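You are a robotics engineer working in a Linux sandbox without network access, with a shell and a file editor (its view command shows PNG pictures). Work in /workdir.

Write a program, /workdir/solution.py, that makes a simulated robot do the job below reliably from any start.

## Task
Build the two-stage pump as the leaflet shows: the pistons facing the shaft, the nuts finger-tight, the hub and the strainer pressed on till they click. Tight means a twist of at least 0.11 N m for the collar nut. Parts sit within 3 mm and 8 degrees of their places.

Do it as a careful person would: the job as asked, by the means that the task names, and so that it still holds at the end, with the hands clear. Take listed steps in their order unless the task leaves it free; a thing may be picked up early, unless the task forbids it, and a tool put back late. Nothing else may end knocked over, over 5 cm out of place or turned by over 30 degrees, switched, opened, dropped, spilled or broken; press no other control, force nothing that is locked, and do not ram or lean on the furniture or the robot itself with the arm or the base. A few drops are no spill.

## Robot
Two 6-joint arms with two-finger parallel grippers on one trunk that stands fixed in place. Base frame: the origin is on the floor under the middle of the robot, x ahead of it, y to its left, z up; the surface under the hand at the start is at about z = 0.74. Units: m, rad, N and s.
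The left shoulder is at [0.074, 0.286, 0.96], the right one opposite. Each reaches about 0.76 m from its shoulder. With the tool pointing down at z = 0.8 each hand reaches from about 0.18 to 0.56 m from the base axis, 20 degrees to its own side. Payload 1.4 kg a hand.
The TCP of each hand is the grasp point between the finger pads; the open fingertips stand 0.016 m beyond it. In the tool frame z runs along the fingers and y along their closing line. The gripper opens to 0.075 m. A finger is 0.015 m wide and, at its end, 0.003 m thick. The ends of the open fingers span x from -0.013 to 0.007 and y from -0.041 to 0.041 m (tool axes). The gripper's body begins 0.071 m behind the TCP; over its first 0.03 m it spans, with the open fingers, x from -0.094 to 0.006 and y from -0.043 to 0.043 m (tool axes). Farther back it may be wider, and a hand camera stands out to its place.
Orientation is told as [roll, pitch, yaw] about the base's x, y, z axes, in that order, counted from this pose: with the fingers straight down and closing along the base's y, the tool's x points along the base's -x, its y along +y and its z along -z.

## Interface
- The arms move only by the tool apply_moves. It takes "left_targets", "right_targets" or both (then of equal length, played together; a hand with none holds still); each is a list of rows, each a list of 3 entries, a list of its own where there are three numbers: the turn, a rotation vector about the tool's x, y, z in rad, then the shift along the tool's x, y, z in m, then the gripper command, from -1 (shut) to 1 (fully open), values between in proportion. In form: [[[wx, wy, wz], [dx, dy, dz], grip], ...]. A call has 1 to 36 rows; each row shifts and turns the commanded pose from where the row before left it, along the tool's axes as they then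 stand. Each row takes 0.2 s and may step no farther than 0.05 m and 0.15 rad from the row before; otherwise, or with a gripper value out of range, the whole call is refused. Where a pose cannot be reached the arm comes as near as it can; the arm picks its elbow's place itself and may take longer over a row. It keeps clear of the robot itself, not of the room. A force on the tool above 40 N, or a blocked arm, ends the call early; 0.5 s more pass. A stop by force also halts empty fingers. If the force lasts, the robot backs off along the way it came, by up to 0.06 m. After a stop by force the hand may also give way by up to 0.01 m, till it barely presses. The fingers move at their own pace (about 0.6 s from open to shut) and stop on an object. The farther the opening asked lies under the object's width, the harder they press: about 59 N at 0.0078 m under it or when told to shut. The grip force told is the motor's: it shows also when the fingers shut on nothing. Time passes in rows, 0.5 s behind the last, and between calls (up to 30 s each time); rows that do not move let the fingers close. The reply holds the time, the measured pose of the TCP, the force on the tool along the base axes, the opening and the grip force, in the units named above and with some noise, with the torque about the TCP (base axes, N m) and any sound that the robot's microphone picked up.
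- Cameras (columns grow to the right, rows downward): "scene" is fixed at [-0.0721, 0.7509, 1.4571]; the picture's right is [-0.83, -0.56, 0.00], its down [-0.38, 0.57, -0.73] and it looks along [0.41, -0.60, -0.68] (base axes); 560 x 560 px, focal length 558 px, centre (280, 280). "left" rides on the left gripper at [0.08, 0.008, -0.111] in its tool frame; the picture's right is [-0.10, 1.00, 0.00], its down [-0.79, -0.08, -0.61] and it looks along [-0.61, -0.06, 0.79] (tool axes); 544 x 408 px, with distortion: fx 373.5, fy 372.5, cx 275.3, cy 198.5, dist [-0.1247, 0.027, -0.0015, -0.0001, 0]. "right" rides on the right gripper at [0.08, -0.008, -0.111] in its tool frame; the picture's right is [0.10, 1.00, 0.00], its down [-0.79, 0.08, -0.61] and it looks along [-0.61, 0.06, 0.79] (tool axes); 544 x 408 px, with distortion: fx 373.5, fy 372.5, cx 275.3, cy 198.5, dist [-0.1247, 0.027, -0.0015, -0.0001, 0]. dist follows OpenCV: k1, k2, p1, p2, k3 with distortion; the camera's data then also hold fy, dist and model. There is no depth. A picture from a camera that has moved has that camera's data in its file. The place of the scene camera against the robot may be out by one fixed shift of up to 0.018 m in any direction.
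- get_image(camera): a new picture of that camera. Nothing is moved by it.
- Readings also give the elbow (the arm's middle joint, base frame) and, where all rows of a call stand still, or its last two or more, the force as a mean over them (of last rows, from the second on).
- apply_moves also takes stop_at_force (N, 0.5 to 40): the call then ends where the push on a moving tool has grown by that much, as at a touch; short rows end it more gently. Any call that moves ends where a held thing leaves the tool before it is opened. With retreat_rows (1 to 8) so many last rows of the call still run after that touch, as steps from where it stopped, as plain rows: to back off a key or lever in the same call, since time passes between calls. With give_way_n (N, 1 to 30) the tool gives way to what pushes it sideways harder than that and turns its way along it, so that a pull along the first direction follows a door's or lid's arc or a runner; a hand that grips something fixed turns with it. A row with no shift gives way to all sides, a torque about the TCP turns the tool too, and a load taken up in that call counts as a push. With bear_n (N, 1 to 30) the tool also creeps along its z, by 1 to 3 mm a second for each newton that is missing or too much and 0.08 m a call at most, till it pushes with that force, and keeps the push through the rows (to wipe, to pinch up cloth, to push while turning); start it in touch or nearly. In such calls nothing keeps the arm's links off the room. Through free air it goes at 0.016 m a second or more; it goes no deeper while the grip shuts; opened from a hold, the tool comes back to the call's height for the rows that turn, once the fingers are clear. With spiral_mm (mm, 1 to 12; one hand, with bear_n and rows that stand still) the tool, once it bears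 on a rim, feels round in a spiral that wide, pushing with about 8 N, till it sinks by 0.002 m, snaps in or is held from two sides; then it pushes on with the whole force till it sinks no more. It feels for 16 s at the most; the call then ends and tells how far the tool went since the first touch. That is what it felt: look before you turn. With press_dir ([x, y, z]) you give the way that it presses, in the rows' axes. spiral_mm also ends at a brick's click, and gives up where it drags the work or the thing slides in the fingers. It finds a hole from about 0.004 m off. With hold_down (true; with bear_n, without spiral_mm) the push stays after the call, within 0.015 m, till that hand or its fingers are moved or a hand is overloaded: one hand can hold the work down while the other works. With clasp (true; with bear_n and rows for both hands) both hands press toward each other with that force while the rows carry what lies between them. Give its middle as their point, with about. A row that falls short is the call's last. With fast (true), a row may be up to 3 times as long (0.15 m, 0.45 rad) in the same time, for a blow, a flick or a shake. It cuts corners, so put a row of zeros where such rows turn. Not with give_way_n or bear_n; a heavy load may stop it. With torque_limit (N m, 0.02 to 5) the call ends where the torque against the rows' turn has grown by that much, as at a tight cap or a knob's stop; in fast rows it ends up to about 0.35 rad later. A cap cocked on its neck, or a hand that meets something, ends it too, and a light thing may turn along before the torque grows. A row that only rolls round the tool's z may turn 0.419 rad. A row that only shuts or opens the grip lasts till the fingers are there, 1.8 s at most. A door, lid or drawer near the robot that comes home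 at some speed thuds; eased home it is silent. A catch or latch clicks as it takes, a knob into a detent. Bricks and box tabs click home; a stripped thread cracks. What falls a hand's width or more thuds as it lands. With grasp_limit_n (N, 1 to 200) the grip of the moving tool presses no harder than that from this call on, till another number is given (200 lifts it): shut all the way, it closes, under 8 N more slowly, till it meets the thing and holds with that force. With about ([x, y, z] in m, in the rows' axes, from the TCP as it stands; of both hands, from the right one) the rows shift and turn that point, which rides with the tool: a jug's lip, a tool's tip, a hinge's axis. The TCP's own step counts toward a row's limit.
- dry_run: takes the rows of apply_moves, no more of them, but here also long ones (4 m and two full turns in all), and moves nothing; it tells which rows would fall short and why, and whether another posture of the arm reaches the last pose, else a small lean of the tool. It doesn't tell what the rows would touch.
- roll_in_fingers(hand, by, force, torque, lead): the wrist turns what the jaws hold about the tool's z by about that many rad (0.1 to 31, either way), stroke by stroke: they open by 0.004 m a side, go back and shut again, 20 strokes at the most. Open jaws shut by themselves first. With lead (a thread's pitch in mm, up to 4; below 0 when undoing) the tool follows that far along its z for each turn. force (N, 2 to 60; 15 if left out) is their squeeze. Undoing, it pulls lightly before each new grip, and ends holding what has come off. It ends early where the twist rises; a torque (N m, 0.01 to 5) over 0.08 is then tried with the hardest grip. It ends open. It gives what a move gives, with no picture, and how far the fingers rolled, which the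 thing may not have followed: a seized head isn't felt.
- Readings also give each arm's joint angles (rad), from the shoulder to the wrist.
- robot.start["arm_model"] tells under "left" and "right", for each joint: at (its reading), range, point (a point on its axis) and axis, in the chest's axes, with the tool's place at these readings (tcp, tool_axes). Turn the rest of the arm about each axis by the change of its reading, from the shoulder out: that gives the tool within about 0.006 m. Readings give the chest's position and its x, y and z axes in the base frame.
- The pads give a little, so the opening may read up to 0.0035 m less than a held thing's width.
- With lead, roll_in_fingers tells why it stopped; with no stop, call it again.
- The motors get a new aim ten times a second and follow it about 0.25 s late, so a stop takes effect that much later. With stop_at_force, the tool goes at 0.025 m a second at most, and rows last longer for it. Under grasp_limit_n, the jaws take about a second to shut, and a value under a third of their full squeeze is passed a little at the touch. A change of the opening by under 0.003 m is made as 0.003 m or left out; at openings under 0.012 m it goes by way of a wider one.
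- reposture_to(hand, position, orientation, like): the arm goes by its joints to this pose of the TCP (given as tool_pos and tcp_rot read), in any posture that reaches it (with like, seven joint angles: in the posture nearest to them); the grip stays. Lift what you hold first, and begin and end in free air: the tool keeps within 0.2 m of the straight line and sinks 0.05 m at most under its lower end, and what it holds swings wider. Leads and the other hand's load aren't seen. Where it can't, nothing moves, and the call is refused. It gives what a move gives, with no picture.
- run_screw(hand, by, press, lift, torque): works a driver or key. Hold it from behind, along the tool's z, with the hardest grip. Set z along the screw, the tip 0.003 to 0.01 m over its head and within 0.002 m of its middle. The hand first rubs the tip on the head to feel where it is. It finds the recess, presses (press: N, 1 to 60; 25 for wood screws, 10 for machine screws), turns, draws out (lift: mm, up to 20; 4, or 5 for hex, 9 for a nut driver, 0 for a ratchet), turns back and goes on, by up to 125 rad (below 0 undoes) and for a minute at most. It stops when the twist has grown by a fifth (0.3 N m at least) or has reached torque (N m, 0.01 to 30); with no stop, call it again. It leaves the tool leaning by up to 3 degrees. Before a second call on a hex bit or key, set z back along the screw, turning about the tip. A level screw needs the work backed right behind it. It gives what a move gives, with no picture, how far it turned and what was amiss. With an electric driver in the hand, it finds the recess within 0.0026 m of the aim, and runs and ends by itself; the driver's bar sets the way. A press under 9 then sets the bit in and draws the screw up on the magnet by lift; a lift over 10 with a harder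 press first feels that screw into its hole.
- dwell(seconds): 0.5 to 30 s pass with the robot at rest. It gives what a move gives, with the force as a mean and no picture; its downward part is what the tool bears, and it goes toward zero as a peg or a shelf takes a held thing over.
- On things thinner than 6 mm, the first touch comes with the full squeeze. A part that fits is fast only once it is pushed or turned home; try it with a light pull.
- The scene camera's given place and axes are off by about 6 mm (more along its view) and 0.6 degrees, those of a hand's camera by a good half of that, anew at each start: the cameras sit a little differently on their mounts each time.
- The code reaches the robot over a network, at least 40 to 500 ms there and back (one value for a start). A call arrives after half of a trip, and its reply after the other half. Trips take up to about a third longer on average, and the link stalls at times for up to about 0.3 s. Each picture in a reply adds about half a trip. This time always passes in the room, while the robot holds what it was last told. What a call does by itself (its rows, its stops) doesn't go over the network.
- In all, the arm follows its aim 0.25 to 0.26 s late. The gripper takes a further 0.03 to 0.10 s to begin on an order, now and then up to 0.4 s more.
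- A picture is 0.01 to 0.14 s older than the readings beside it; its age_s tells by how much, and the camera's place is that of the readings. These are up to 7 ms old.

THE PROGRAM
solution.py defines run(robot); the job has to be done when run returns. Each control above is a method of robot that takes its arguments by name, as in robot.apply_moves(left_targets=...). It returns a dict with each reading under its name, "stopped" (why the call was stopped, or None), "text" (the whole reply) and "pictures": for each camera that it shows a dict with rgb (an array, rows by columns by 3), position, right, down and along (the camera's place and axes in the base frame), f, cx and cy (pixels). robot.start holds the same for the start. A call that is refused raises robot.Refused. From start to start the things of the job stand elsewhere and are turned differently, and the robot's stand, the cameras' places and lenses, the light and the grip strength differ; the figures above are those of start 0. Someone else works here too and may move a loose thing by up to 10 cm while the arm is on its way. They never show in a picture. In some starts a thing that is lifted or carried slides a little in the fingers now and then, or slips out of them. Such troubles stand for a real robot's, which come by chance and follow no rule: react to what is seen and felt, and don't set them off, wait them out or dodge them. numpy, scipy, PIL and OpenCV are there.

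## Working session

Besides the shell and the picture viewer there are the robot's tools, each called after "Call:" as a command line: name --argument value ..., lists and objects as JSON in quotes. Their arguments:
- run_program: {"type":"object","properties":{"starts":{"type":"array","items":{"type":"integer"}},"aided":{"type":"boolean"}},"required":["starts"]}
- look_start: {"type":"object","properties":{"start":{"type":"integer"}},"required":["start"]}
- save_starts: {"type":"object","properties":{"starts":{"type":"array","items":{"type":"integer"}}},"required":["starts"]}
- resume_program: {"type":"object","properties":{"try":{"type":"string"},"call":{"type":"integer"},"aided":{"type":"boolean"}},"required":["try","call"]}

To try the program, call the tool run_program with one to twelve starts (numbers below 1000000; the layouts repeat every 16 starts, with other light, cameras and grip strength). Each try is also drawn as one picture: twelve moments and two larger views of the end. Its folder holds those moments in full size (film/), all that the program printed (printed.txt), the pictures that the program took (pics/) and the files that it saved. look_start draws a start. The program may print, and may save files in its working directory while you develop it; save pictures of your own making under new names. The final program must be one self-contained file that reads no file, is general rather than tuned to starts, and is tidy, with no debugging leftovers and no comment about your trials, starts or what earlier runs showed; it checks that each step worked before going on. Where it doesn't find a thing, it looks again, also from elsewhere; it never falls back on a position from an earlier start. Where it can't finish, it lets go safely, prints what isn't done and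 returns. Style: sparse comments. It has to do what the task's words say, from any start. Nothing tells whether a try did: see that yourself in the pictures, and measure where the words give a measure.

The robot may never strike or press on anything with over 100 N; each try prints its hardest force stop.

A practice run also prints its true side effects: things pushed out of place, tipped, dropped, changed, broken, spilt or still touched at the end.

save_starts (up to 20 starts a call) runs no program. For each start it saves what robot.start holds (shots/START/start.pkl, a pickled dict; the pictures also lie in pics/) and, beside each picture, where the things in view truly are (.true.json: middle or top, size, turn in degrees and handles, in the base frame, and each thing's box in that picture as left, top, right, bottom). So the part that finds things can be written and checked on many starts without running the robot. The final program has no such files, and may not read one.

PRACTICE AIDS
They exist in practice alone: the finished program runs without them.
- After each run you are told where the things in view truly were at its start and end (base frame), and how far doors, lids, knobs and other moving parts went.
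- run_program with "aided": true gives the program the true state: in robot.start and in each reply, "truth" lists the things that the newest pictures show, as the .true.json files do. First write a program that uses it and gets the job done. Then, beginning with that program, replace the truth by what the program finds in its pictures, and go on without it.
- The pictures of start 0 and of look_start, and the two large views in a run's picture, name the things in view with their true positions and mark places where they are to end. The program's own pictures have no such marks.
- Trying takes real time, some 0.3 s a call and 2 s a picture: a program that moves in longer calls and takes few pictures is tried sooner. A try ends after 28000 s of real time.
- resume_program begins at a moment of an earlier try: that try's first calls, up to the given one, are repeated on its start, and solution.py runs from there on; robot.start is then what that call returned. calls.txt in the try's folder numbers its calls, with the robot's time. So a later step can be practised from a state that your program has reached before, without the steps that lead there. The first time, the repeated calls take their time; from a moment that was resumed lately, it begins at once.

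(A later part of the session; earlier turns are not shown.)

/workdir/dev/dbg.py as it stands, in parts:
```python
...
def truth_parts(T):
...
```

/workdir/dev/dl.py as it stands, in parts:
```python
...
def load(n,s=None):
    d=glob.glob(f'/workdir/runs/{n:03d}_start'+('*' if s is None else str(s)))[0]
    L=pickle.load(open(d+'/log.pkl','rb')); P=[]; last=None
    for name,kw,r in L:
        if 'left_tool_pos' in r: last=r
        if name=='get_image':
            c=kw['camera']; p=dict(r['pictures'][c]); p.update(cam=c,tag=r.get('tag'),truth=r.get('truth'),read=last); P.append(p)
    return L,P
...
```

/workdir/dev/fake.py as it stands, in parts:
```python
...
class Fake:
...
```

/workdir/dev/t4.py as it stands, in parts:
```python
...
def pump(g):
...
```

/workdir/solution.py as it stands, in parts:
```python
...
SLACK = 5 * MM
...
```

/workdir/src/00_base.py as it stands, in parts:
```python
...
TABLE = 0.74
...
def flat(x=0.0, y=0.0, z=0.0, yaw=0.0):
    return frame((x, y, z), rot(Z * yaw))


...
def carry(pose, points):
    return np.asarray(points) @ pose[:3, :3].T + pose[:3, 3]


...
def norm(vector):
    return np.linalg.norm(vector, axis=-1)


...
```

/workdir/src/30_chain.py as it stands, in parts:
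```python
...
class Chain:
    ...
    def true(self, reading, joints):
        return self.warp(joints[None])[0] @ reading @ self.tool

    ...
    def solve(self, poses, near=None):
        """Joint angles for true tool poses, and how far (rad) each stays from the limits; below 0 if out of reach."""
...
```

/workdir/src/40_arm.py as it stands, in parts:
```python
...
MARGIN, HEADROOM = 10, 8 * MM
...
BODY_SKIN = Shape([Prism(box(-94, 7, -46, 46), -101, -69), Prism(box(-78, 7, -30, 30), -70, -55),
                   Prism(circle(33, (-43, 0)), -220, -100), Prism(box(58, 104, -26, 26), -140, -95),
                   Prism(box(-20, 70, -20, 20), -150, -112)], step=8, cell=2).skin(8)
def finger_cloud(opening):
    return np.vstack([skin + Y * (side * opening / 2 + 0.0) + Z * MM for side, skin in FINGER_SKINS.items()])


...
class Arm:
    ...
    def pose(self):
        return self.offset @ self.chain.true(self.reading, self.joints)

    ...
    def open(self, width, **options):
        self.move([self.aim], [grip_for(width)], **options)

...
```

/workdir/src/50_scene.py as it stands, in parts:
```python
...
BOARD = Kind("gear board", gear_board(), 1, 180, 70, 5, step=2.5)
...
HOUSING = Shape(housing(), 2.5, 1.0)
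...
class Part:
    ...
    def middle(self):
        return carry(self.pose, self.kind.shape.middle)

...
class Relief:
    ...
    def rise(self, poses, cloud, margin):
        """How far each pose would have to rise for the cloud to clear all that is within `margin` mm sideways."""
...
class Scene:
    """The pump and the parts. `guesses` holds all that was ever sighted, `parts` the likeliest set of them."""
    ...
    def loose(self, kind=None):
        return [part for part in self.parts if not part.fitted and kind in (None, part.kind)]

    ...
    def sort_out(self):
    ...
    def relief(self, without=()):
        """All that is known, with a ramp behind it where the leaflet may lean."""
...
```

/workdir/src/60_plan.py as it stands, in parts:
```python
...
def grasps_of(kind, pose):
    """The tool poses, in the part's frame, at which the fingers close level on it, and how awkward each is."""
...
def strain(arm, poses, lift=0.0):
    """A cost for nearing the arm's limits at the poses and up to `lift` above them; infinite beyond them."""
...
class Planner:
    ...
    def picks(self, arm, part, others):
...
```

```bash
cd /workdir; cat src/70_survey.py; cat tmp/old_job.py | sed -n 1,220p
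```

```text
# ---------------------------------------------------------------- looking around

def heading_of(arm, point):
    away = np.asarray(point)[:2] - arm.chain.shoulder[:2]
    return math.atan2(away[1], away[0])


def gaze(arm, point, height, rotation):
    """The tool pose at that height from which the camera sees the point beside the fingertips."""
    ray, eye = rotation @ [-0.42, 0, 0.91], rotation @ arm.mount[:3, 3]
    return frame(point - ray * (point[2] - height - eye[2]) / ray[2] - eye, rotation)


def leaning(heading, yaw, outward, sideways=0.0):
    return rot(Z * heading) @ rot([sideways, -outward, 0]) @ rot(Z * yaw) @ DOWN


def scan_for_pump(view):
    """Likely poses of the pump housing, the best first."""
    offsets = np.mgrid[-0.16:0.16:0.004, -0.2:0.2:0.004].reshape(2, -1).T
    found, layers = [], view.layers()
    for yaw in np.arange(-20, 21, 5) * DEG:
        pose = flat(0.45, 0.04, TABLE, yaw)
        _, points, _, normals, _ = (column[::4] for column in view.edges(HOUSING, pose))
        pixels = view.pixels(points + np.pad(offsets, ((0, 0), (0, 1)))[:, None])
        cell = np.clip(np.round(pixels), 0, np.array(view.rgb.shape[1::-1]) - 1).astype(int)
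        score = (layers[layer_of(normals), cell[..., 1], cell[..., 0]] * view.shows(pixels)).mean(1)
        for _ in range(3):
            k = score.argmax()
            found.append((score[k], shifted(pose, np.r_[offsets[k], 0])))
            score[norm(offsets - offsets[k]) < 0.015] = -1
    return [pose for _, pose in sorted(found, key=lambda pair: -pair[0])[:10]]


class Survey:
    """Finds the pump, measures both arms against it, and finds the parts."""

    def __init__(self, arms, scene):
        self.arms, self.scene, self.views, self.round = arms, scene, [], 0
        self.blanket = Relief([slab(0.1, 0.7, -0.7, 0.7, 0.86), slab(0.66, 0.9, -0.7, 0.7, 0.95),
                               slab(0.71, 0.9, -0.7, 0.7, 1.05)], scene.ground)

    def park(self, arm, relief):
        heading = math.copysign(55 * DEG, arm.chain.shoulder[1])
        pose = frame(np.r_[arm.chain.shoulder[:2] + polar(0.27, heading), 0.96], leaning(heading, 0, 0.1))
        if norm(arm.pose[:3, 3] - pose[:3, 3]) > 0.03:
            arm.travel(pose, relief)

    def make_way(self, arm, relief):
        for other in self.arms:
            if other is not arm:
                self.park(other, relief)

    def measure_camera(self, arm):
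        views = [arm.look()]
        for width in (0.04, 0.015):
            arm.open(width)
            views.append(arm.look())
        quality = arm.find_mount(views)
        note("mount", arm.side, quality, untwist(inv(arm.told_mount) @ arm.mount) * 1e3)  #dbg
        arm.open(0)
        arm.sight = arm.look()

    def first_sight(self, arm, view):
        """Fits the pump while the arm's errors are still unknown."""
        fits = []
        for pose in scan_for_pump(view):
            about = pose @ frame(Z * 0.03)
            fit = best_fit([(view, HOUSING, pose, ())], about, sizes(20, 4), (12, 8, 5, 3, 2), scatter(sizes(4, 3), 4), 0.55)
            fits.append((fit.quality, fit.move @ pose))
            if fit.quality > 0.55:
                break
        quality, pose = max(fits, key=lambda pair: pair[0])
        note("first sight", arm.side, quality, untwist(pose))  #dbg
        if quality < 0.47:
            return False
        if self.scene.pump is None:
            self.scene.pump = flat(*pose[:2, 3], TABLE, yaw_of(pose))
        fit = Fit([(view, HOUSING, pose, ())], frame(view.tool[:3, 3]), sizes(10, 3), (3, 2))
        arm.chain.learn(view.joints, view.reading, self.scene.pump @ inv(fit.move @ pose) @ view.tool, fit.info)
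        return True

    def measure_arm(self, arm):
        rounds = [(0, 0.96, 0.15, 0), (-45, 0.89, 0.45, 0.1), (-90, 0.95, 0.1, -0.12), (-50, 0.9, -0.1, 0.12),
                  (-5, 0.89, 0.4, -0.12), (40, 0.97, 0.35, 0.15), (90, 0.9, 0.2, -0.05), (35, 0.9, 0.0, -0.12)]
        for yaw, height, outward, sideways in rounds:
            centre = np.r_[(0.45, 0.04) if self.scene.pump is None else self.scene.pump[:2, 3], 0.78]
            poses = np.array([gaze(arm, centre, height, leaning(heading_of(arm, centre), yaw * DEG, outward + more, sideways))
                              for more in np.arange(0, 0.5, 0.05)])
            able = np.flatnonzero(arm.chain.solve(poses)[1] > 0.05)
            if len(able) == 0:
                continue
            try:
                arm.travel(poses[able[0]], self.blanket)
            except Trouble:
                continue
            view = arm.look()
            self.views.append(view)
            if not arm.chain.sightings:
                self.first_sight(arm, view)
                continue
            fit = best_fit([(view, HOUSING, self.scene.pump, ())], frame(view.tool[:3, 3]), sizes(10, 2),
                           (12, 8, 5, 3, 2), scatter(sizes(3, 1), 8), 0.55)
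            note("pump", arm.side, fit.quality, fit.state * 1e3)  #dbg
            if fit.quality > 0.45:
                arm.adjust(view, fit)
        if len(arm.chain.sightings) < 4:
            raise Failure("the pump housing can't be found")

    def centre_on_robot(self):
        """Moves the pump in the model to where it leaves the shoulders at their given places."""
        given = np.array([arm.chain.shoulder for arm in self.arms])
        found = np.array([carry(arm.chain.base, arm.chain.shoulder) for arm in self.arms])
        turn = wrap(math.atan2(*np.diff(given, axis=0)[0, 1::-1]) - math.atan2(*np.diff(found, axis=0)[0, 1::-1]))
        move = flat(*given.mean(0)[:2], 0, turn) @ flat(*-found.mean(0)[:2])
        self.scene.pump = move @ self.scene.pump
        for arm in self.arms:
            arm.chain.rebase(move)
            arm.offset = np.eye(4)

    def worth(self, view, spots):
        """How well a view shows each of the spots."""
        rays = view.pose[:3, 3] - spots
        seen = view.shows(view.pixels(spots + 0.02 * np.array([X, Y, -X, -Y, 2 * Z])[:, None])).all(0)
        seen &= view.clear(spots, [(HOUSING, self.scene.pump)])
        return seen * np.minimum(1, (0.31 / norm(rays)) ** 2 * unit(rays)[:, 2] / 0.8) * (norm(rays) < 0.4)

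    def viewpoints(self, spots, need):
        """Arms and tool poses that show each of the spots as well as it needs."""
        options, worth = [], []
        for arm in self.arms:
            poses = np.array([frame(np.r_[arm.chain.shoulder[:2] + polar(radius, heading), 0.91],
                                    leaning(heading, yaw * DEG, outward))
                              for heading in (np.arange(-90, 91, 15) + 6 * self.round % 15) * DEG
                              for radius in (0.2, 0.27, 0.34, 0.41, 0.48)
                              for yaw in np.arange(-80, 81, 40) + 17 * self.round % 40 - 17 for outward in (-0.25, 0, 0.25)])
            view = copy.copy(arm.sight)
            for pose in poses[(self.blanket.rise(poses, hand_cloud(0), MARGIN) < -0.01) & (strain(arm, poses) < 0.9)]:
                view.pose = pose @ arm.mount
                options.append((arm, pose))
                worth.append(self.worth(view, spots))
        worth, chosen = np.array(worth), []
        while (gain := np.minimum(worth, need).sum(1)).max() > 0.012 * len(spots):
            chosen.append(options[gain.argmax()])
            need = np.maximum(need - worth[gain.argmax()], 0)
            worth[gain.argmax()] = 0
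        note("views", len(chosen), need.mean(), (need > 0.3).mean())  #dbg
        return sorted(chosen, key=lambda option: -heading_of(option[0], option[1][:, 3]) * option[0].chain.shoulder[1])

    def locate(self, arm, view, shift=3, turn=1):
        """Corrects the tool's pose by the pump, if the view shows enough of it."""
        scene = self.scene
        marks = [(HOUSING, scene.pump)] + [part.solid for kind in (PLATE, CARRIER) for part in scene.fitted(kind)]
        others = self.nearby(arm, view)
        sights = [(view, shape, pose, [other for other in others if other[1] is not pose]) for shape, pose in marks]
        sigma = sizes(shift, turn)
        fit = best_fit(sights, frame(view.tool[:3, 3]), sigma, (9, 4, 2), scatter(sigma * 0.6, 4), 0.5)
        note("  pump", fit.quality, fit.count, fit.state * 1e3, fit.spread * 1e3)  #dbg
        found = fit.quality > 0.42 and fit.weakest > 0.25 and fit.count > 60
        if found:
            arm.adjust(view, fit)
        show(view, "pump", sights)  #dbg
        return found

    def nearby(self, arm, view, without=()):
        """The solids that may hide something in this arm's view."""
        held = [(arm.load.kind.shape, view.tool @ arm.hold)] if arm.load and arm.load not in without else []
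        return held + [solid for solid in self.scene.solids([arm.load, *without])
                       if norm(solid[1][:2, 3] - view.tool[:2, 3]) < 0.16 + solid[0].radius]

    def tour(self, spots, need, done):
        """Looks over the spots till `done()` says that it is enough."""
        chosen = self.viewpoints(spots, need)
        self.round += 1
        for arm in sorted(self.arms, key=lambda arm: -sum(owner is arm for owner, _ in chosen)):
            for pose in (pose for owner, pose in chosen if owner is arm and not done()):
                try:
                    self.make_way(arm, self.blanket)
                    arm.travel(pose, self.blanket)
                except Trouble as trouble:
                    note(trouble)  #dbg
                    continue
                view = arm.look()
                if view.shows(view.pixels(self.scene.pump[:3, 3]), 20):
                    self.locate(arm, view)
                take_stock(view, self.scene)
                show(view, "stock", [(view, *part.solid, ()) for part in self.scene.loose()])  #dbg
        return done()

    def spots(self, centre=(0.44, 0.03), span=(0.24, 0.53)):
        grid = np.mgrid[-span[0]:span[0]:0.025, -span[1]:span[1]:0.025].reshape(2, -1).T + centre
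        grid = grid[[self.scene.in_reach(spot) for spot in grid]]
        return np.c_[grid, self.scene.floor.heights[self.scene.floor.cells(grid)] + 0.012]

    def find_parts(self):
        scene, spots = self.scene, self.spots()
        need = np.full(len(spots), 0.75)
        while self.views:
            view = self.views.pop()
            view.arm.place(view)
            if len(self.views) % 2 and self.locate(view.arm, view):
                take_stock(view, scene)
                need = np.maximum(need - self.worth(view, spots) * 0.7, 0)
        for _ in range(3):
            if self.tour(spots, need, lambda: not scene.missing()):
                break
            note("missing", [kind.name for kind in scene.missing()])  #dbg
            need = np.full(len(spots), 0.9)
        corners = carry(scene.pump, HOUSING.hull)[:, :2]
        scene.patch = ConvexHull(np.vstack([corners] + [part.middle[:2] for part in scene.parts])).equations

    def search(self, kind, place):
        """Looks for a part that has gone: first around its last place, then everywhere."""
        def done():
            return any(part.belief > 0.5 for part in self.scene.loose(kind))

        for spots in (self.spots(place[:2], (0.13, 0.13)), self.spots(), self.spots()):
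            if done() or self.tour(spots, np.full(len(spots), 1.3), done):
                return
        raise Failure(f"no {kind.name} can be found")

    def calibrate(self):
        for arm in self.arms:
            self.park(arm, self.blanket)
            self.measure_camera(arm)
        for arm in self.arms:
            self.make_way(arm, self.blanket)
            self.measure_arm(arm)
        for _ in range(3):
            self.centre_on_robot()
        self.scene.sort_out()
        note("pump at", untwist(self.scene.pump), [arm.chain.errors * 1e3 for arm in self.arms])  #dbg
# ---------------------------------------------------------------- taking and fitting the parts

class Job:
    def __init__(self, robot):
        self.arms = [Arm(robot, side) for side in ("left", "right")]
        self.scene = Scene()
        self.survey = Survey(self.arms, self.scene)

    def around(self, arm, without=()):
        """The solids that may hide something from this arm's camera."""
        held = [(arm.load.kind.shape, arm.pose @ arm.hold)] if arm.load and arm.load not in without else []
        near = [solid for solid in self.scene.solids([arm.load, *without])
                if norm(solid[1][:2, 3] - arm.pose[:2, 3]) < 0.2 + solid[0].radius]
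        return near + held

    def see_pump(self, arm, view):
        scene = self.scene
        marks = [(HOUSING, scene.pump)] + [part.solid for kind in (PLATE, PISTON, CARRIER) for part in scene.fitted(kind)]
        others = self.around(arm)
        sights = [(view, shape, pose, [other for other in others if other[0] is not shape or other[1] is not pose])
                  for shape, pose in marks]
        fit = best_fit(sights, frame(view.tool[:3, 3]), sizes(3, 1), (8, 4, 2), scatter(sizes(2, 0.3), 4), 0.5)
        note("  pump", fit.quality, fit.count, fit.state * 1e3, fit.spread * 1e3)  #dbg
        if fit.quality > 0.4:
            arm.adjust(view, fit)
        show(view, "pump", sights)  #dbg
        return fit.quality > 0.4

    def see_held(self, arm, view):
        kind = arm.load.kind
        sights = [(view, kind.shape, view.tool @ arm.hold, self.around(arm, [arm.load]))]
        about = view.tool @ frame(Z * 0.008)
        sigma = sizes((2, 0.4, 2), (0.5, 2, 1))
        fit = best_fit(sights, about, sigma, (6, 3, 2), scatter(sigma * 1.5, 6), 0.5)
        note("  held", fit.quality, fit.count, fit.state * 1e3, fit.spread * 1e3)  #dbg
        arm.hold = inv(view.tool) @ fit.move @ view.tool @ arm.hold
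        show(view, "held", [(view, kind.shape, view.tool @ arm.hold, sights[0][3])])  #dbg
        return fit.quality

    def see_part(self, arm, view, part, spread):
        kind = part.kind
        sights = [(view, kind.shape, part.pose, self.around(arm, [part]))]
        about = frame(part.middle)
        sigma = sizes((spread, spread, 2.5), (0, 0, 5 if kind.period else 0)) if part.upright else sizes((spread, spread, 2.5), 4)
        fit = best_fit(sights, about, sigma, (12, 6, 3, 2) if spread > 2 else (5, 3, 2), scatter(sigma * 0.8, 12 if spread > 2 else 3), 0.6)
        note("  part", fit.quality, fit.count, fit.state * 1e3, fit.spread * 1e3)  #dbg
        show(view, "part", [(view, kind.shape, fit.move @ part.pose, sights[0][3])])  #dbg
        arm.offset = frame(-Z * fit.state[2]) @ arm.offset
        part.pose = shifted(fit.move @ part.pose, -Z * fit.state[2])
        return fit.quality

    def pick(self, plan):
        arm, part, kind, scene = plan.arm, plan.part, plan.part.kind, self.scene
        for other in self.arms:
            if other is not arm:
                self.survey.park(other, scene.relief())
        relief, wide = scene.relief(), kind.width + 2 * SLACK
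        pose = part.pose @ plan.grasp
        arm.open(min(wide + 0.012, SPAN))
        arm.travel(shifted(pose, Z * (relief.rise(pose[None], arm.cloud(), 12)[0] + 0.012)), relief)
        self.see_part(arm, arm.look(), part, 5)
        pose = part.pose @ plan.grasp
        arm.grip = 2 * wide / SPAN - 1
        arm.settle(shifted(pose, Z * (scene.relief().rise(pose[None], hand_cloud(wide), 8)[0] + 0.004)), 1 * MM)
        self.see_part(arm, arm.look(), part, 2)
        pose = part.pose @ plan.grasp
        arm.settle(shifted(pose, Z * (arm.pose[2, 3] - pose[2, 3])), 1 * MM)
        arm.open(wide)
        if not arm.shift(Z * (pose[2, 3] - arm.pose[2, 3] + 0.001), 0.004, stop_at_force=7):
            note("  stopped", arm.pose[:3, 3] - pose[:3, 3], arm.force)  #dbg
        arm.settle(pose, 0.7 * MM, 4)
        self.see_part(arm, arm.look(), part, 1)
        hold = inv(arm.pose) @ part.pose
        arm.open(0)
        note("  closed", arm.opening, untwist(hold @ plan.grasp) * 1e3, arm.force)  #dbg
        hold[1, 3] = 0
        arm.load, arm.hold = part, hold
        arm.shift(Z * 0.015)
        self.see_held(arm, arm.look())

    def align(self, arm, goal, height, within=0.5 * MM):
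        """Brings the held part over its goal, by what the camera sees of both."""
        for _ in range(3):
            arm.settle(shifted(goal, Z * height) @ inv(arm.hold), within)
            view = arm.look()
            self.see_pump(arm, view)
            self.see_held(arm, view)
            gap = gaps(goal[None], (arm.pose @ arm.hold)[None])[0]
            note("  align", gap * 1e3)  #dbg
            if norm(gap[:2]) < within * 1.4 and norm(gap[3:]) < 0.015:
                break

    def height(self, arm, goal):
        return (arm.pose @ arm.hold)[2, 3] - goal[2, 3]

    def lower(self, arm, goal, height, force=6):
        done = arm.shift(Z * (height - self.height(arm, goal)), 0.004, stop_at_force=force)
        note("  lower", done, self.height(arm, goal) * 1e3, gaps(goal[None], (arm.pose @ arm.hold)[None])[0] * 1e3, arm.force, sounds(arm))  #dbg
        return done

    def fit_part(self, plan, stations):
        arm, part, scene, goal = plan.arm, plan.part, self.scene, plan.goal
        relief = scene.relief([part])
        arm.travel(shifted(goal, Z * (relief.rise(goal[None], part.kind.cloud, 6)[0] + 0.005)) @ inv(arm.hold), relief)
        for station in stations:
            if station * MM < self.height(arm, goal) - 0.008:
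                self.lower(arm, goal, station * MM)
            self.align(arm, goal, station * MM)
        pose = goal @ inv(arm.hold)
        stop = max(relief.rise(pose[None], hand_cloud(part.kind.width + 1.6 * SLACK), 1.5)[0] + 0.0008, -0.004)
        note("  stop", stop)  #dbg
        self.lower(arm, goal, stop)
        if self.height(arm, goal) > max(stop, 0) + 0.001:
            arm.move([arm.aim] * 6, bear_n=12)
            note("  borne", self.height(arm, goal) * 1e3, arm.force, sounds(arm))  #dbg
        if part.kind in (HUB, STRAINER):
            arm.move([arm.aim] * 10, bear_n=28)
            note("  pressed", self.height(arm, goal) * 1e3, arm.force, sounds(arm))  #dbg
        if self.height(arm, goal) > max(stop, 0) + 0.002:
            arm.move([arm.aim] * 3, bear_n=12, spiral_mm=3)
            note("  spiral", self.height(arm, goal) * 1e3, arm.force, sounds(arm))  #dbg
        view = arm.look()
        self.see_pump(arm, view)
        self.see_held(arm, view)
        note("  at", gaps(goal[None], (arm.pose @ arm.hold)[None])[0] * 1e3)  #dbg
        arm.shift(Z * max(arm.force[2] - 2, 0) / STIFFNESS)
        arm.open(part.kind.width + 1.6 * SLACK)
        part.pose, part.fitted, arm.load = goal, True, None
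        arm.shift(Z * 0.03)
        arm.open(SPAN)
        view = arm.look()
        self.see_pump(arm, view)
        sights = [(view, part.kind.shape, goal, self.around(arm, [part]))]
        fit = best_fit(sights, goal, sizes((0.5, 0.5, 4), (0.5, 0.5, 5 if part.kind.period else 0)), (8, 4, 2), [np.r_[0, 0, z * MM, 0, 0, 0] for z in (0, 4, 8)])
        note("  seated", fit.quality, fit.count, fit.state * 1e3, fit.spread * 1e3)  #dbg
        part.pose = fit.move @ goal
        show(view, "seated", [(view, part.kind.shape, part.pose, sights[0][3])])  #dbg

    def install(self, kind, goals, stations, leeway=0.0):
        plans = [plan_move(self.arms, self.scene, part, goals, leeway) for part in self.scene.loose(kind)]
        plan = min((plan for plan in plans if plan), key=lambda plan: plan.cost)
        note(kind.name, plan.arm.side, plan.cost, "pitch", math.acos(-plan.grasp[2, 2]) / DEG, plan.part.middle)  #dbg
        self.pick(plan)
        self.fit_part(plan, stations)
        return plan
```

```bash
cd /workdir; cat dev/dbg.py dev/lib.py dev/vv.py dev/fake.py dev/t19.py dev/t18.py
```

```text
import os, pickle, time, io, sys
np.set_printoptions(precision=2,suppress=True,linewidth=220)
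class Rec:
    def __init__(s,robot,n=0): s.robot=robot; s.start=robot.start; s.n=n; s.Refused=robot.Refused; s.last=robot.start; s.truth={}; s.cpu=time.process_time(); globals().update(CALLS=open('mycalls.txt','w'),LOG=open('log.txt','w'))
    def __getattr__(s,name):
        f=getattr(s.robot,name)
        def call(**kw):
            t0=time.time(); c0=time.process_time(); r=f(**kw); s.n+=1
            rows=kw.get('left_targets') or kw.get('right_targets') or []; side='left' if 'left_targets' in kw else 'right'
            extra=[l[:200] for l in r.get('text','').split('\n') if not l.startswith(('time','left_','right_','chest','left joints','right joints','stops so far'))] if name!='get_image' else ''
            CALLS.write(f"{s.n} {name} {side if rows else ''} rows {len(rows)} {({k:v for k,v in kw.items() if 'targets' not in k})} cpu {c0-s.cpu:.2f} wall {time.time()-t0:.2f} sim {r.get('time_s',0)-s.last['time_s'] if 'time_s' in r else 0:.1f} | {r.get(side+'_tool_pos')} {r.get(side+'_wrist_force')} {r.get(side+'_wrist_torque')} op {r.get(side+'_opening')} | {r.get('stopped') or ''} {extra or ''}\n"); CALLS.flush(); s.cpu=time.process_time()
            if 'time_s' in r: s.last=r
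            if 'truth' in r and r['truth']: s.seen=r['truth']
            return r
        return call
REC=LOG=None; T0=time.time(); SHOWN=[0]
def fmt(a):
    if isinstance(a,(float,np.floating)): return '%.3g'%a
    if isinstance(a,np.ndarray): return '['+' '.join(('%.1f' if np.abs(a).max()>1.5 else '%.3f')%v for v in a.ravel())+']'
    if isinstance(a,list): return ' '.join(fmt(v) for v in a)
    return str(a)
def note(*a): print(f'{REC.n if REC else 0:4d}',*[fmt(v) for v in a],flush=True,file=LOG)
def sounds(arm):
    return [l[:160] for l in arm.reply['text'].split('\n') if not l.startswith(('time','left_','right_','chest','left joints','right joints','stopped in'))]
def show(view,tag,sights):
    if REC is None: return
    os.makedirs('v',exist_ok=True); SHOWN[0]+=1
    px=[view.edges(*s[1:])[2] for s in sights]
    pickle.dump(dict(rgb=view.rgb,px=px,tag=tag,n=REC.n,pose=view.pose,tool=view.tool,side=view.arm.side,opening=view.opening,mount=view.arm.mount,
       truth=getattr(REC,'seen',None),solids=[(name_of(s[1]),s[2]) for s in sights],others=[(name_of(o[0]),o[1]) for o in sights[0][3]],
       cam=dict(focal=view.focal,centre=view.centre,dist=view.dist),pump=JOB.scene.pump),open(f'v/{REC.n:04d}_{SHOWN[0]:04d}_{tag}.pkl','wb'))
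def named():
    d={'HOUSING':HOUSING}
    for k in KINDS: d['K:'+k.name]=k; d['S:'+k.name]=k.shape
    for n,v in globals().items():
        if isinstance(v,Shape): d[n]=v
    return d
def name_of(o): return next((n for n,v in named().items() if v is o),'?')
def save_state(job,tag):
    ids={id(v):n for n,v in named().items()}; ids[id(REC)]='REC'
    for n,v in globals().items():
        if isinstance(v,type) and v.__module__==Job.__module__: ids[id(v)]='C:'+n
    class P(pickle.Pickler):
        def persistent_id(s,o): return ids.get(id(o))
        def reducer_override(s,o):
            if id(type(o)) in ids: return (object.__new__,(type(o),),{k:({} if k=='_grown' else None if k in('_slopes','_tints') else v) for k,v in o.__dict__.items()})
            return NotImplemented
    P(open(f'state_{tag}.pkl','wb')).dump((REC.n,job)); note('STATE',tag,'real %.0f s'%(time.time()-T0),'sim',REC.last['time_s'])
def load_state(path):
    d=named(); d['REC']=REC
    class U(pickle.Unpickler):
        def persistent_load(s,n): return globals()[n[2:]] if n.startswith('C:') else d[n]
    REC.n,job=U(open(path,'rb')).load(); return job
def truth_parts(T):
    out=[]
    for t in T:
        k=[k for k in KINDS if k.name==t['name']][0]; yaw=(t['yaw']+(90 if k in(PLATE,CARRIER) else 0))*DEG
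        R=rot(Z*yaw) if t['tilt']<45 else rot(Z*(yaw+math.pi/2))@rot(Y*t['tilt']*DEG)
        out.append(Part(k,frame(np.array(t['centre'])-R@k.shape.middle,R)))
        if t['tilt']<45: out[-1].pose[2,3]=t['foot_top_z'][0]
    return out

def dbg_lead(arm):
    if REC: CALLS.write('      lead %s\n'%fmt(gaps(arm.command[None],arm.reading[None])[0]*1e3))
import glob,sys,os,time
sys.path.insert(0,'/workdir/dev')
from dl import *
for _f in sorted(glob.glob('/workdir/src/*.py')):
    exec(compile(open(_f).read(),_f,'exec'),globals())
exec(compile(open('/workdir/dev/dbg.py').read(),'dbg.py','exec'),globals())
def overlay(v,items,s=2,roi=None,col=(255,255,0)):
    im=cv2.resize(v.rgb,None,fx=s,fy=s,interpolation=cv2.INTER_CUBIC)
    for it in items:
        _,_,px,n,w=v.edges(it[0],it[1],it[2] if len(it)>2 else ())
        for u in px:
            q=np.round((u+0.5)*s-0.5).astype(int)
            if s>=4: cv2.circle(im,tuple(int(a) for a in q),1,col,-1)
            else: im[max(q[1],0):q[1]+1+(s>2),max(q[0],0):q[0]+1+(s>2)]=col
    if roi is not None:
        c,r=roi; c=np.round(np.array(c)*s).astype(int); r=int(r*s); im=np.pad(im,((r,r),(r,r),(0,0)))[max(c[1],0):max(c[1],0)+2*r,max(c[0],0):max(c[0],0)+2*r]
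    return im[::-1,::-1]
def state(run,tag='survey'):
    global REC
    class R: n=0
    REC=R(); job=load_state(glob.glob(f'/workdir/runs/{run}*/state_{tag}.pkl')[0]); REC=None
    for a in job.arms: a.offset=np.eye(4)
    for v in job.survey.views: v.arm.place(v)
    return job
def score_scene(sc,truth,verbose=True):
    TP=truth_parts([t for t in truth if t['name']!='gear board']); pairs=[]
    for q in TP:
        c=[(norm((p.middle-q.middle)[:2]),i) for i,p in enumerate(sc.parts) if p.kind is q.kind]
        if c and min(c)[0]<.04: pairs.append((q,sc.parts[min(c)[1]]))
        else: print('MISSING',q.kind.name,q.middle)
    a=np.array([q.middle[:2] for q,p in pairs]); b=np.array([p.middle[:2] for q,p in pairs]); u,_,vt=np.linalg.svd((b-b.mean(0)).T@(a-a.mean(0))); R=u@vt
    e=(b-b.mean(0))-(a-a.mean(0))@R.T; th=math.atan2(R[1,0],R[0,0]); out=[]
    for (q,p),d in zip(pairs,e):
        dy=wrap(yaw_of(p.pose)-yaw_of(q.pose)-th,q.kind.period)/DEG if q.kind.period and q.upright else math.acos(np.clip(p.pose[:3,2]@q.pose[:3,2],-1,1))/DEG
        out.append('%s b%.1f e%.0f z%.0f y%.0f'%(q.kind.name.split()[-1][:4],p.belief,norm(d)*1e3,(p.middle-q.middle)[2]*1e3,dy))
    if verbose: print(' | '.join(out))
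    print('extra',[(p.kind.name,round(p.belief,1),p.middle.round(2)) for p in sc.guesses if p not in [b for a,b in pairs]])
import sys; sys.path.insert(0,'/workdir/dev')
from dl import *
# usage: vv.py RUN[_start] name-substrings... [-r radius] [-n cols] [-s scale] [-c] (clean too)
a=sys.argv[1:]; opt={'-r':0,'-n':3,'-s':0}
clean='-c' in a; a=[x for x in a if x!='-c']
for k in opt:
    if k in a: i=a.index(k); opt[k]=float(a[i+1]); del a[i:i+2]
d=sorted(glob.glob('/workdir/runs/%s*'%(a[0] if '_' in a[0] else '%03d_'%int(a[0]))))[0]
fs=[f for p in a[1:] for f in sorted(glob.glob(d+'/v/*')) if (('%04d_'%int(p.split(':')[0]) in f.split('/')[-1][:5] and p.partition(':')[2] in f) if p[0].isdigit() else p in f.split('/')[-1])]
ims=[]
for f in fs:
    v=pickle.load(open(f,'rb')); px=np.vstack(v['px']+[np.zeros((0,2))])
    if opt['-r']:
        r=opt['-r']; s=opt['-s'] or 210/r; c=(px.min(0)+px.max(0))/2 if len(px) else np.array([272,150]); im=crop(v['rgb'],c,r,s); q=(c+r-px)*s
    else:
        s=opt['-s'] or 1; im=cv2.resize(v['rgb'][:300],None,fx=s,fy=s,interpolation=cv2.INTER_CUBIC)[::-1,::-1].copy(); q=np.array(im.shape[1::-1])-1-((px+.5)*s-.5)
    if clean: ims.append(im.copy())
    for u in np.round(q).astype(int):
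        if 0<=u[0]<im.shape[1] and 0<=u[1]<im.shape[0]: im[u[1]:u[1]+1+(s>2.5),u[0]:u[0]+1+(s>2.5)]=(255,255,0)
    cv2.putText(im,f.split('/')[-1][:-4],(3,12),0,.4,(255,80,255),1); ims.append(im)
mont(ims,int(opt['-n']),'/workdir/tmp/v.png'); print(len(ims))
from lib import *

class Fake:
    class Refused(Exception): pass
    def __init__(s,n):
        s.start=pickle.load(open(f'/workdir/shots/{n}/start.pkl','rb')); s.r={k:v for k,v in s.start.items()}
        s.ch={h:Chain(s.start,h) for h in('left','right')}; s.T={h:read_pose(s.start,h) for h in s.ch}; s.rows=0; s.calls=0
    def apply_moves(s,left_targets=None,right_targets=None,**k):
        h='left' if left_targets else 'right'; q=np.array(s.r[h+'_joint angles'])[JOINTS]; s.calls+=1
        for w,d,g in left_targets or right_targets:
            assert norm(np.array(w))<=.15 and norm(np.array(d))<=.05 and -1<=g<=1
            s.T[h]=s.T[h]@twist(np.r_[d,w]); j,room=s.ch[h].solve(s.T[h],q); q=j[0]; s.rows+=1
            if room[0]<-.1: print('fake: short',room,q)
        s.r=dict(s.r); s.r[h+'_tool_pos']=s.T[h][:3,3].tolist(); s.r[h+'_tcp_rot']=Rotation.from_matrix(s.T[h][:3,:3]@DOWN).as_euler('xyz').tolist()
        s.r[h+'_joint angles']=np.insert(q,2,0).tolist(); s.r[h+'_opening']=(g+1)/2*.075
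        return s.r
    def get_image(s,camera):
        p=dict(s.start['pictures'][camera]); T=s.T[camera]@twist(np.array(MOUNTS[camera])); p.update(position=T[:3,3],right=T[:3,0],down=T[:3,1],along=T[:3,2])
        return dict(pictures={camera:p})
if __name__=='__main__':
    for n in range(16):
        r=Fake(n); job=Job(r); sv=job.survey
        for a in job.arms: sv.park(a,sv.blanket)
        print(n,r.rows)
from fake import *
import json
P=pickle.load(open('/workdir/tmp/pumps.pkl','rb'))
A=lambda step,end=360:np.arange(0,end,step)*DEG
for n in map(int,sys.argv[1:]):
    r=Fake(n); arms=[Arm(r,s) for s in('left','right')]; sc=Scene(); sc.pump=flat(*P[n][:2,3],TABLE); O=sc.on_pump
    T={(t['name'],tuple(t['centre'])):t for f in glob.glob(f'../shots/{n}/pics/*.true.json') for t in json.load(open(f))['things']}
    sc.guesses=truth_parts([t for t in T.values() if t['name']!='gear board'])+[Part(BOARD,O(0,190,0))]; sc.sort_out()
    sc.patch=ConvexHull(np.vstack([carry(sc.pump,HOUSING.hull)[:,:2]]+[p.middle[:2] for p in sc.parts])).equations
    pl=Planner(arms,sc); t=time.time()
    seats=[Seat(IDLER,[O(0,-30,21,a) for a in A(30)],15),Seat(SHAFT,[O(0,0,21,a) for a in A(36)],15),Seat(PLATE,[O(0,0,45.8)],49),Seat(ECCENTRIC,[O(1.5,0,63.6,a) for a in A(30)],13)]
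    seats+=[Seat(PISTON,[O(*polar(47,a),52.8,a)],42) for a in STUDS[::-1]]+[Seat(CARRIER,[O(0,0,78.7,a) for a in A(120)],17)]+[Seat(NUT,[O(*polar(47,s),86,a) for a in A(20)],9) for s in STUDS]
    seats+=[Seat(BEARING,[O(0,0,86.3,a) for a in A(30)],22,9),Seat(SPACER,[O(0,0,97.2,a) for a in A(30)],11),Seat(HUB,[O(0,0,107,a) for a in A(30)],14),Seat(STRAINER,[O(-88,0,32.6,a) for a in A(30)],13),Seat(SPIDER,[O(0,0,120,a) for a in A(60)],12,9)]
    out=[]
    for seat in seats:
        s=seat.kind.name.split()[-1][:3]+' '
        for _ in range(4):
            try: p=pl.choose(seat)
            except Trouble as e: s+='NONE' if sc.loose(seat.kind) else '-'; q=(sc.loose(seat.kind)+[Part(seat.kind,0)])[0]; q.pose=seat.goals[0]; q.fitted=True; sc.guesses+=[q]*(q not in sc.guesses); sc.sort_out(); break
            s+='%s%.1f%s%d'%('' if p.part.kind is seat.kind else '('+p.part.kind.name+')',p.cost,p.arm.side[0],round(math.asin(-(p.goal@p.grasp)[2,0])/DEG))+('' if p.final else '>')
            p.part.pose=p.goal; p.part.fitted=p.final; sc.sort_out()
            if p.final: break
        out.append(s)
    print(n,'%.0fs'%(time.time()-t),', '.join(out),flush=True)
from lib import *
for run in sys.argv[1:]:
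  j=state(run); V=j.survey.views; P=j.scene.pump; sc=Scene(); sc.pump=P; sc.sort_out(); t=time.time()
  for i,v in enumerate(V):
    if i<22 and i%3: continue
    v.rgb=v.rgb[:290]; v._tints=None; v.arm.place(v)
    f=Fit([(v,HOUSING,sc.pump,())],frame(v.tool[:3,3]),sizes(4,.7),(10,5,3,2))
    if f.quality>.45 and f.count>60: v.pose=inv(f.move)@v.pose
    take_stock(v,sc); v._slopes=None
    if not sc.missing() and t>0: print('complete after',i,time.time()-t); t=-t
  print(run,time.time()-abs(t)); score_scene(sc,j.truth)
```

```bash
cd /workdir/dev; time python t19.py 0 4 7 8 9 10 11 12 15; ls ../shots/0/pics; cat ../shots/0/pics/*scene.true.json | head -c 1500
```

```text
0 6s gea 0.1l7, sha 0.2l7, pla 0.8l7, bea 0.3l7, ele 0.9l20, ele 1.7r26, ele 6.0l20>0.4l7, car 0.4l14, nut 1.1l20, nut 1.0r14, nut 5.2r40, bea 1.9r26, spa 2.1r26, hub 0.4l14, str 0.1l7, spi NONE
4 4s gea 0.2l7, sha 0.3l7, pla 0.6l14, bea 0.9l20, ele 0.8l14, ele 0.3l7, ele 2.8r26, car 2.5l26, nut 1.5l20, nut 0.4r7, nut 1.8l20, bea 0.4l14, spa 2.0r20, hub 0.9r20, str NONE, spi 0.9r20
7 5s gea 1.0r7, sha 3.4r26, pla 3.3l32, bea 0.4r14, ele 1.6r20, ele 0.1r7, ele 2.4r20, car 2.8l32, nut 1.1r20, nut 0.6r14, nut NONE, bea 1.3r20, spa 0.6r14, hub 0.7r14, str 0.1r0, spi NONE
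8 12s gea 0.1l7, sha 0.4l14, pla 0.7l14, bea NONE, ele 0.9l20, ele 0.1l7, ele 0.6l14, car NONE, nut 1.6l20, nut 3.9r32, nut NONE, bea 3.3r20>0.4l14, spa 2.9r0>0.6l14, hub 2.8l32, str 0.1l7, spi 5.4r32>0.4l14
9 6s gea 0.9l20, sha 0.1l7, pla 0.5l7, bea 1.7l26, ele 1.3l14, ele 0.2l7, ele 2.5r0>0.2l7, car 0.9l20, nut 0.3l7, nut 0.4l7, nut NONE, bea 0.5l14, spa 2.0r26, hub 2.0r26, str 4.2l-66, spi 0.7l14
10 7s gea 0.9l14, sha 3.7l32, pla 1.9l-12, bea 2.1l26, ele 1.7l26, ele 2.2r20, ele 3.0r0>0.8l14, car 0.9l20, nut 2.7r0>0.6l14, nut 3.2r32, nut NONE, bea 0.9l20, spa 2.7r26, hub 3.0r32, str 0.1l7, spi 2.9r32
11 5s gea 0.0r0, sha 5.3r-66, pla 0.7l14, bea 1.1r20, ele 0.7r14, ele 0.6r14, ele 0.5r14, car 0.3l7, nut 0.6r14, nut 0.3r0, nut 1.4r20, bea 0.4r14, spa 0.4l7, hub 0.4r14, str 0.1r0, spi 1.5r0
12 29s gea NONE, sha (suction strainer)4.3l0>NONE, pla 1.6l20, bea NONE, ele (collar nut)4.1r0>(collar nut)4.1r0>(bronze spacer)4.1r0>(bronze spacer)4.1r0>, ele 0.3r7, ele 3.2r26, car 1.3l20, nut 0.6l14, nut 0.4r7, nut 1.7r20, bea 0.9r20, spa 1.1r20, hub 0.9r20, str 0.1l7, spi 1.3r20
15 16s gea 5.0l40, sha (piston element)4.4r0>(piston element)4.4r0>(piston element)4.3r0>(piston element)4.3r0>, pla 1.1l20, bea 0.1r7, ele 2.4r7, ele 0.1r7, ele 3.0r0>0.8r14, car 0.9l20, nut 0.6r14, nut 0.3r7, nut NONE, bea 0.9r20, spa 0.9r20, hub 0.4r14, str 0.2r0, spi 0.4r14
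000_left.json
000_left.png
000_left.true.json
000_right.json
000_right.png
000_right.true.json
000_scene.json
000_scene.png
000_scene.true.json
{"time_s": 0.0, "things": [{"name": "drive shaft", "centre": [0.294, 0.129, 0.79], "size": [0.036, 0.034, 0.1], "yaw": 65.0, "tilt": 0, "foot_top_z": [0.74, 0.84], "box": [294, 244, 314, 291]}, {"name": "idler gear", "centre": [0.321, 0.374, 0.761], "size": [0.036, 0.034, 0.042], "yaw": 130.0, "tilt": 0, "foot_top_z": [0.74, 0.781], "box": [193, 354, 216, 378]}, {"name": "port plate", "centre": [0.28, 0.492, 0.749], "size": [0.116, 0.116, 0.018], "yaw": -88.0, "tilt": 0, "foot_top_z": [0.74, 0.758], "box": [133, 405, 217, 482]}, {"name": "eccentric bearing", "centre": [0.313, -0.054, 0.747], "size": [0.04, 0.04, 0.014], "yaw": 33.0, "tilt": 0, "foot_top_z": [0.74, 0.754], "box": [333, 221, 354, 238]}, {"name": "piston element", "centre": [0.382, 0.215, 0.753], "size": [0.039, 0.024, 0.026], "yaw": 21.0, "tilt": 0, "foot_top_z": [0.74, 0.766], "box": [224, 282, 247, 303]}, {"name": "piston element", "centre": [0.342, -0.166, 0.753], "size": [0.039, 0.024, 0.026], "yaw": -36.0, "tilt": 0, "foot_top_z": [0.74, 0.766], "box": [348, 185, 365, 204]}, {"name": "piston element", "centre": [0.601, -0.124, 0.753], "size": [0.039, 0.024, 0.026], "yaw": 172.0, "tilt": 0, "foot_top_z": [0.74, 0.766], "box": [240, 160, 257, 178]}, {"name": "bearing carrier", "centre": [0.457, 0.439, 0.749], "size": [0.096, 0.106, 0.019], "yaw": 111.0, "tilt": 0, "foot_top_z": [0.74, 0.759], "box": [71, 337, 137, 391]}, {"name": "shaft bearing", "centre": [0.471, -0.149, 0.745], "size": [0.035, 0.035, 0.011
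real	1m31.583s
user	2m8.772s
sys	0m0.252s
```

View /workdir/start0/pics/000_scene.png

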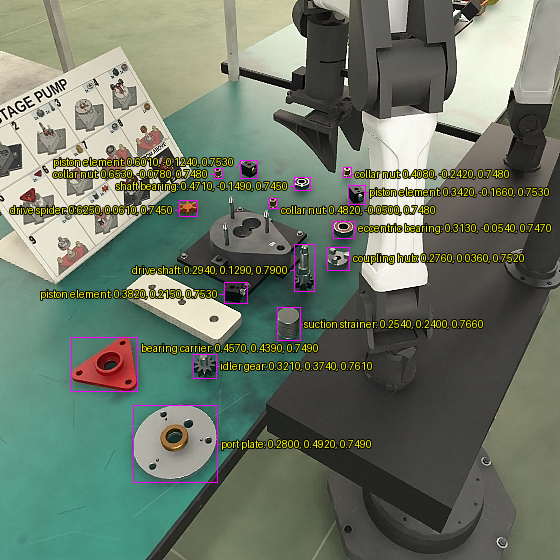

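```bash
cd /workdir/dev; cat > t20.py <<'E'
from fake import *
import json
P=pickle.load(open('/workdir/tmp/pumps.pkl','rb'))
def setup(n):
    r=Fake(n); arms=[Arm(r,s) for s in('left','right')]; sc=Scene(); sc.pump=flat(*P[n][:2,3],TABLE); O=sc.on_pump
    T={(t['name'],tuple(t['centre'])):t for f in glob.glob(f'../shots/{n}/pics/*.true.json') for t in json.load(open(f))['things']}
    sc.guesses=truth_parts([t for t in T.values() if t['name']!='gear board'])+[Part(BOARD,O(0,190,0))]; sc.sort_out()
    sc.patch=ConvexHull(np.vstack([carry(sc.pump,HOUSING.hull)[:,:2]]+[p.middle[:2] for p in sc.parts])).equations
    return arms,sc
if __name__=='__main__':
  for n in range(16):
    arms,sc=setup(n); pl=Planner(arms,sc)
    for p in sc.loose():
        if p.kind is BOARD: continue
        o=sc.relief([p]); c=min(min(pl.picks(a,p,o)[1],default=np.inf) for a in arms)
        if c>3.5:
            g=grasps_of(p.kind,p.pose); poses=p.pose@g; s=''
            for a in arms:
                r0=a.chain.solve(poses)[1]>0
                if r0.any():
                    lift=max(o.rise(p.pose[None],p.kind.cloud,MARGIN)[0],p.kind.height-p.kind.tip)+HEADROOM
                    r1=np.isfinite(strain(a,poses,lift)); b=o.rise(poses,BODY_SKIN,6)<-.004; f=o.rise(poses,finger_cloud(p.kind.width+2*SLACK),1.5)<-.0008
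                    s+=f' {a.side} d={norm(p.middle[:2]-a.chain.shoulder[:2]):.3f} reach {r0.sum()} lift{lift*1e3:.0f} {r1.sum()} body {(r0&b).sum()} fing {(r0&f).sum()} all {(r1&b&f).sum()}'
            print(n,p.kind.name,p.middle.round(3),'rel',((p.middle-sc.pump[:3,3])*1e3).round(),'c %.1f'%c,s,flush=True)
E
time python t20.py
```

```text
0 drive spider [0.62 0.06 0.74] rel [157. -24.   5.] c inf  left d=0.613 reach 2 lift15 2 body 0 fing 2 all 0
7 drive spider [0.64 0.01 0.74] rel [132.  82.   5.] c inf 
7 collar nut [ 0.64 -0.06  0.75] rel [140.  13.   8.] c inf  right d=0.631 reach 1 lift20 1 body 0 fing 1 all 0
8 eccentric bearing [0.67 0.09 0.75] rel [154. -68.   7.] c inf  left d=0.645 reach 5 lift19 5 body 0 fing 5 all 0
8 bearing carrier [0.67 0.55 0.75] rel [154. 398.   9.] c inf 
8 collar nut [0.6  0.08 0.75] rel [ 85. -78.   8.] c inf  left d=0.584 reach 4 lift21 4 body 0 fing 0 all 0
9 collar nut [0.55 0.01 0.75] rel [ 91. -83.   8.] c inf  left d=0.568 reach 7 lift21 7 body 4 fing 0 all 0 right d=0.579 reach 6 lift21 6 body 6 fing 0 all 0
9 suction strainer [0.33 0.16 0.76] rel [-133.   65.   18.] c inf  left d=0.301 reach 30 lift34 30 body 4 fing 0 all 0 right d=0.529 reach 11 lift34 11 body 0 fing 0 all 0
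10 collar nut [ 0.64 -0.    0.75] rel [128. -54.   8.] c inf 
12 idler gear [ 0.65 -0.01  0.76] rel [159.  -4.  21.] c inf 
12 eccentric bearing [ 0.39 -0.05  0.75] rel [-101.  -43.    7.] c inf  left d=0.487 reach 169 lift54 163 body 101 fing 0 all 0 right d=0.415 reach 192 lift54 190 body 128 fing 0 all 0
15 collar nut [ 0.55 -0.08  0.75] rel [ 87. -35.   8.] c inf  left d=0.619 reach 3 lift20 3 body 0 fing 0 all 0 right d=0.535 reach 17 lift20 15 body 0 fing 0 all 0
real	0m24.286s
user	0m42.396s
sys	0m0.190s
```

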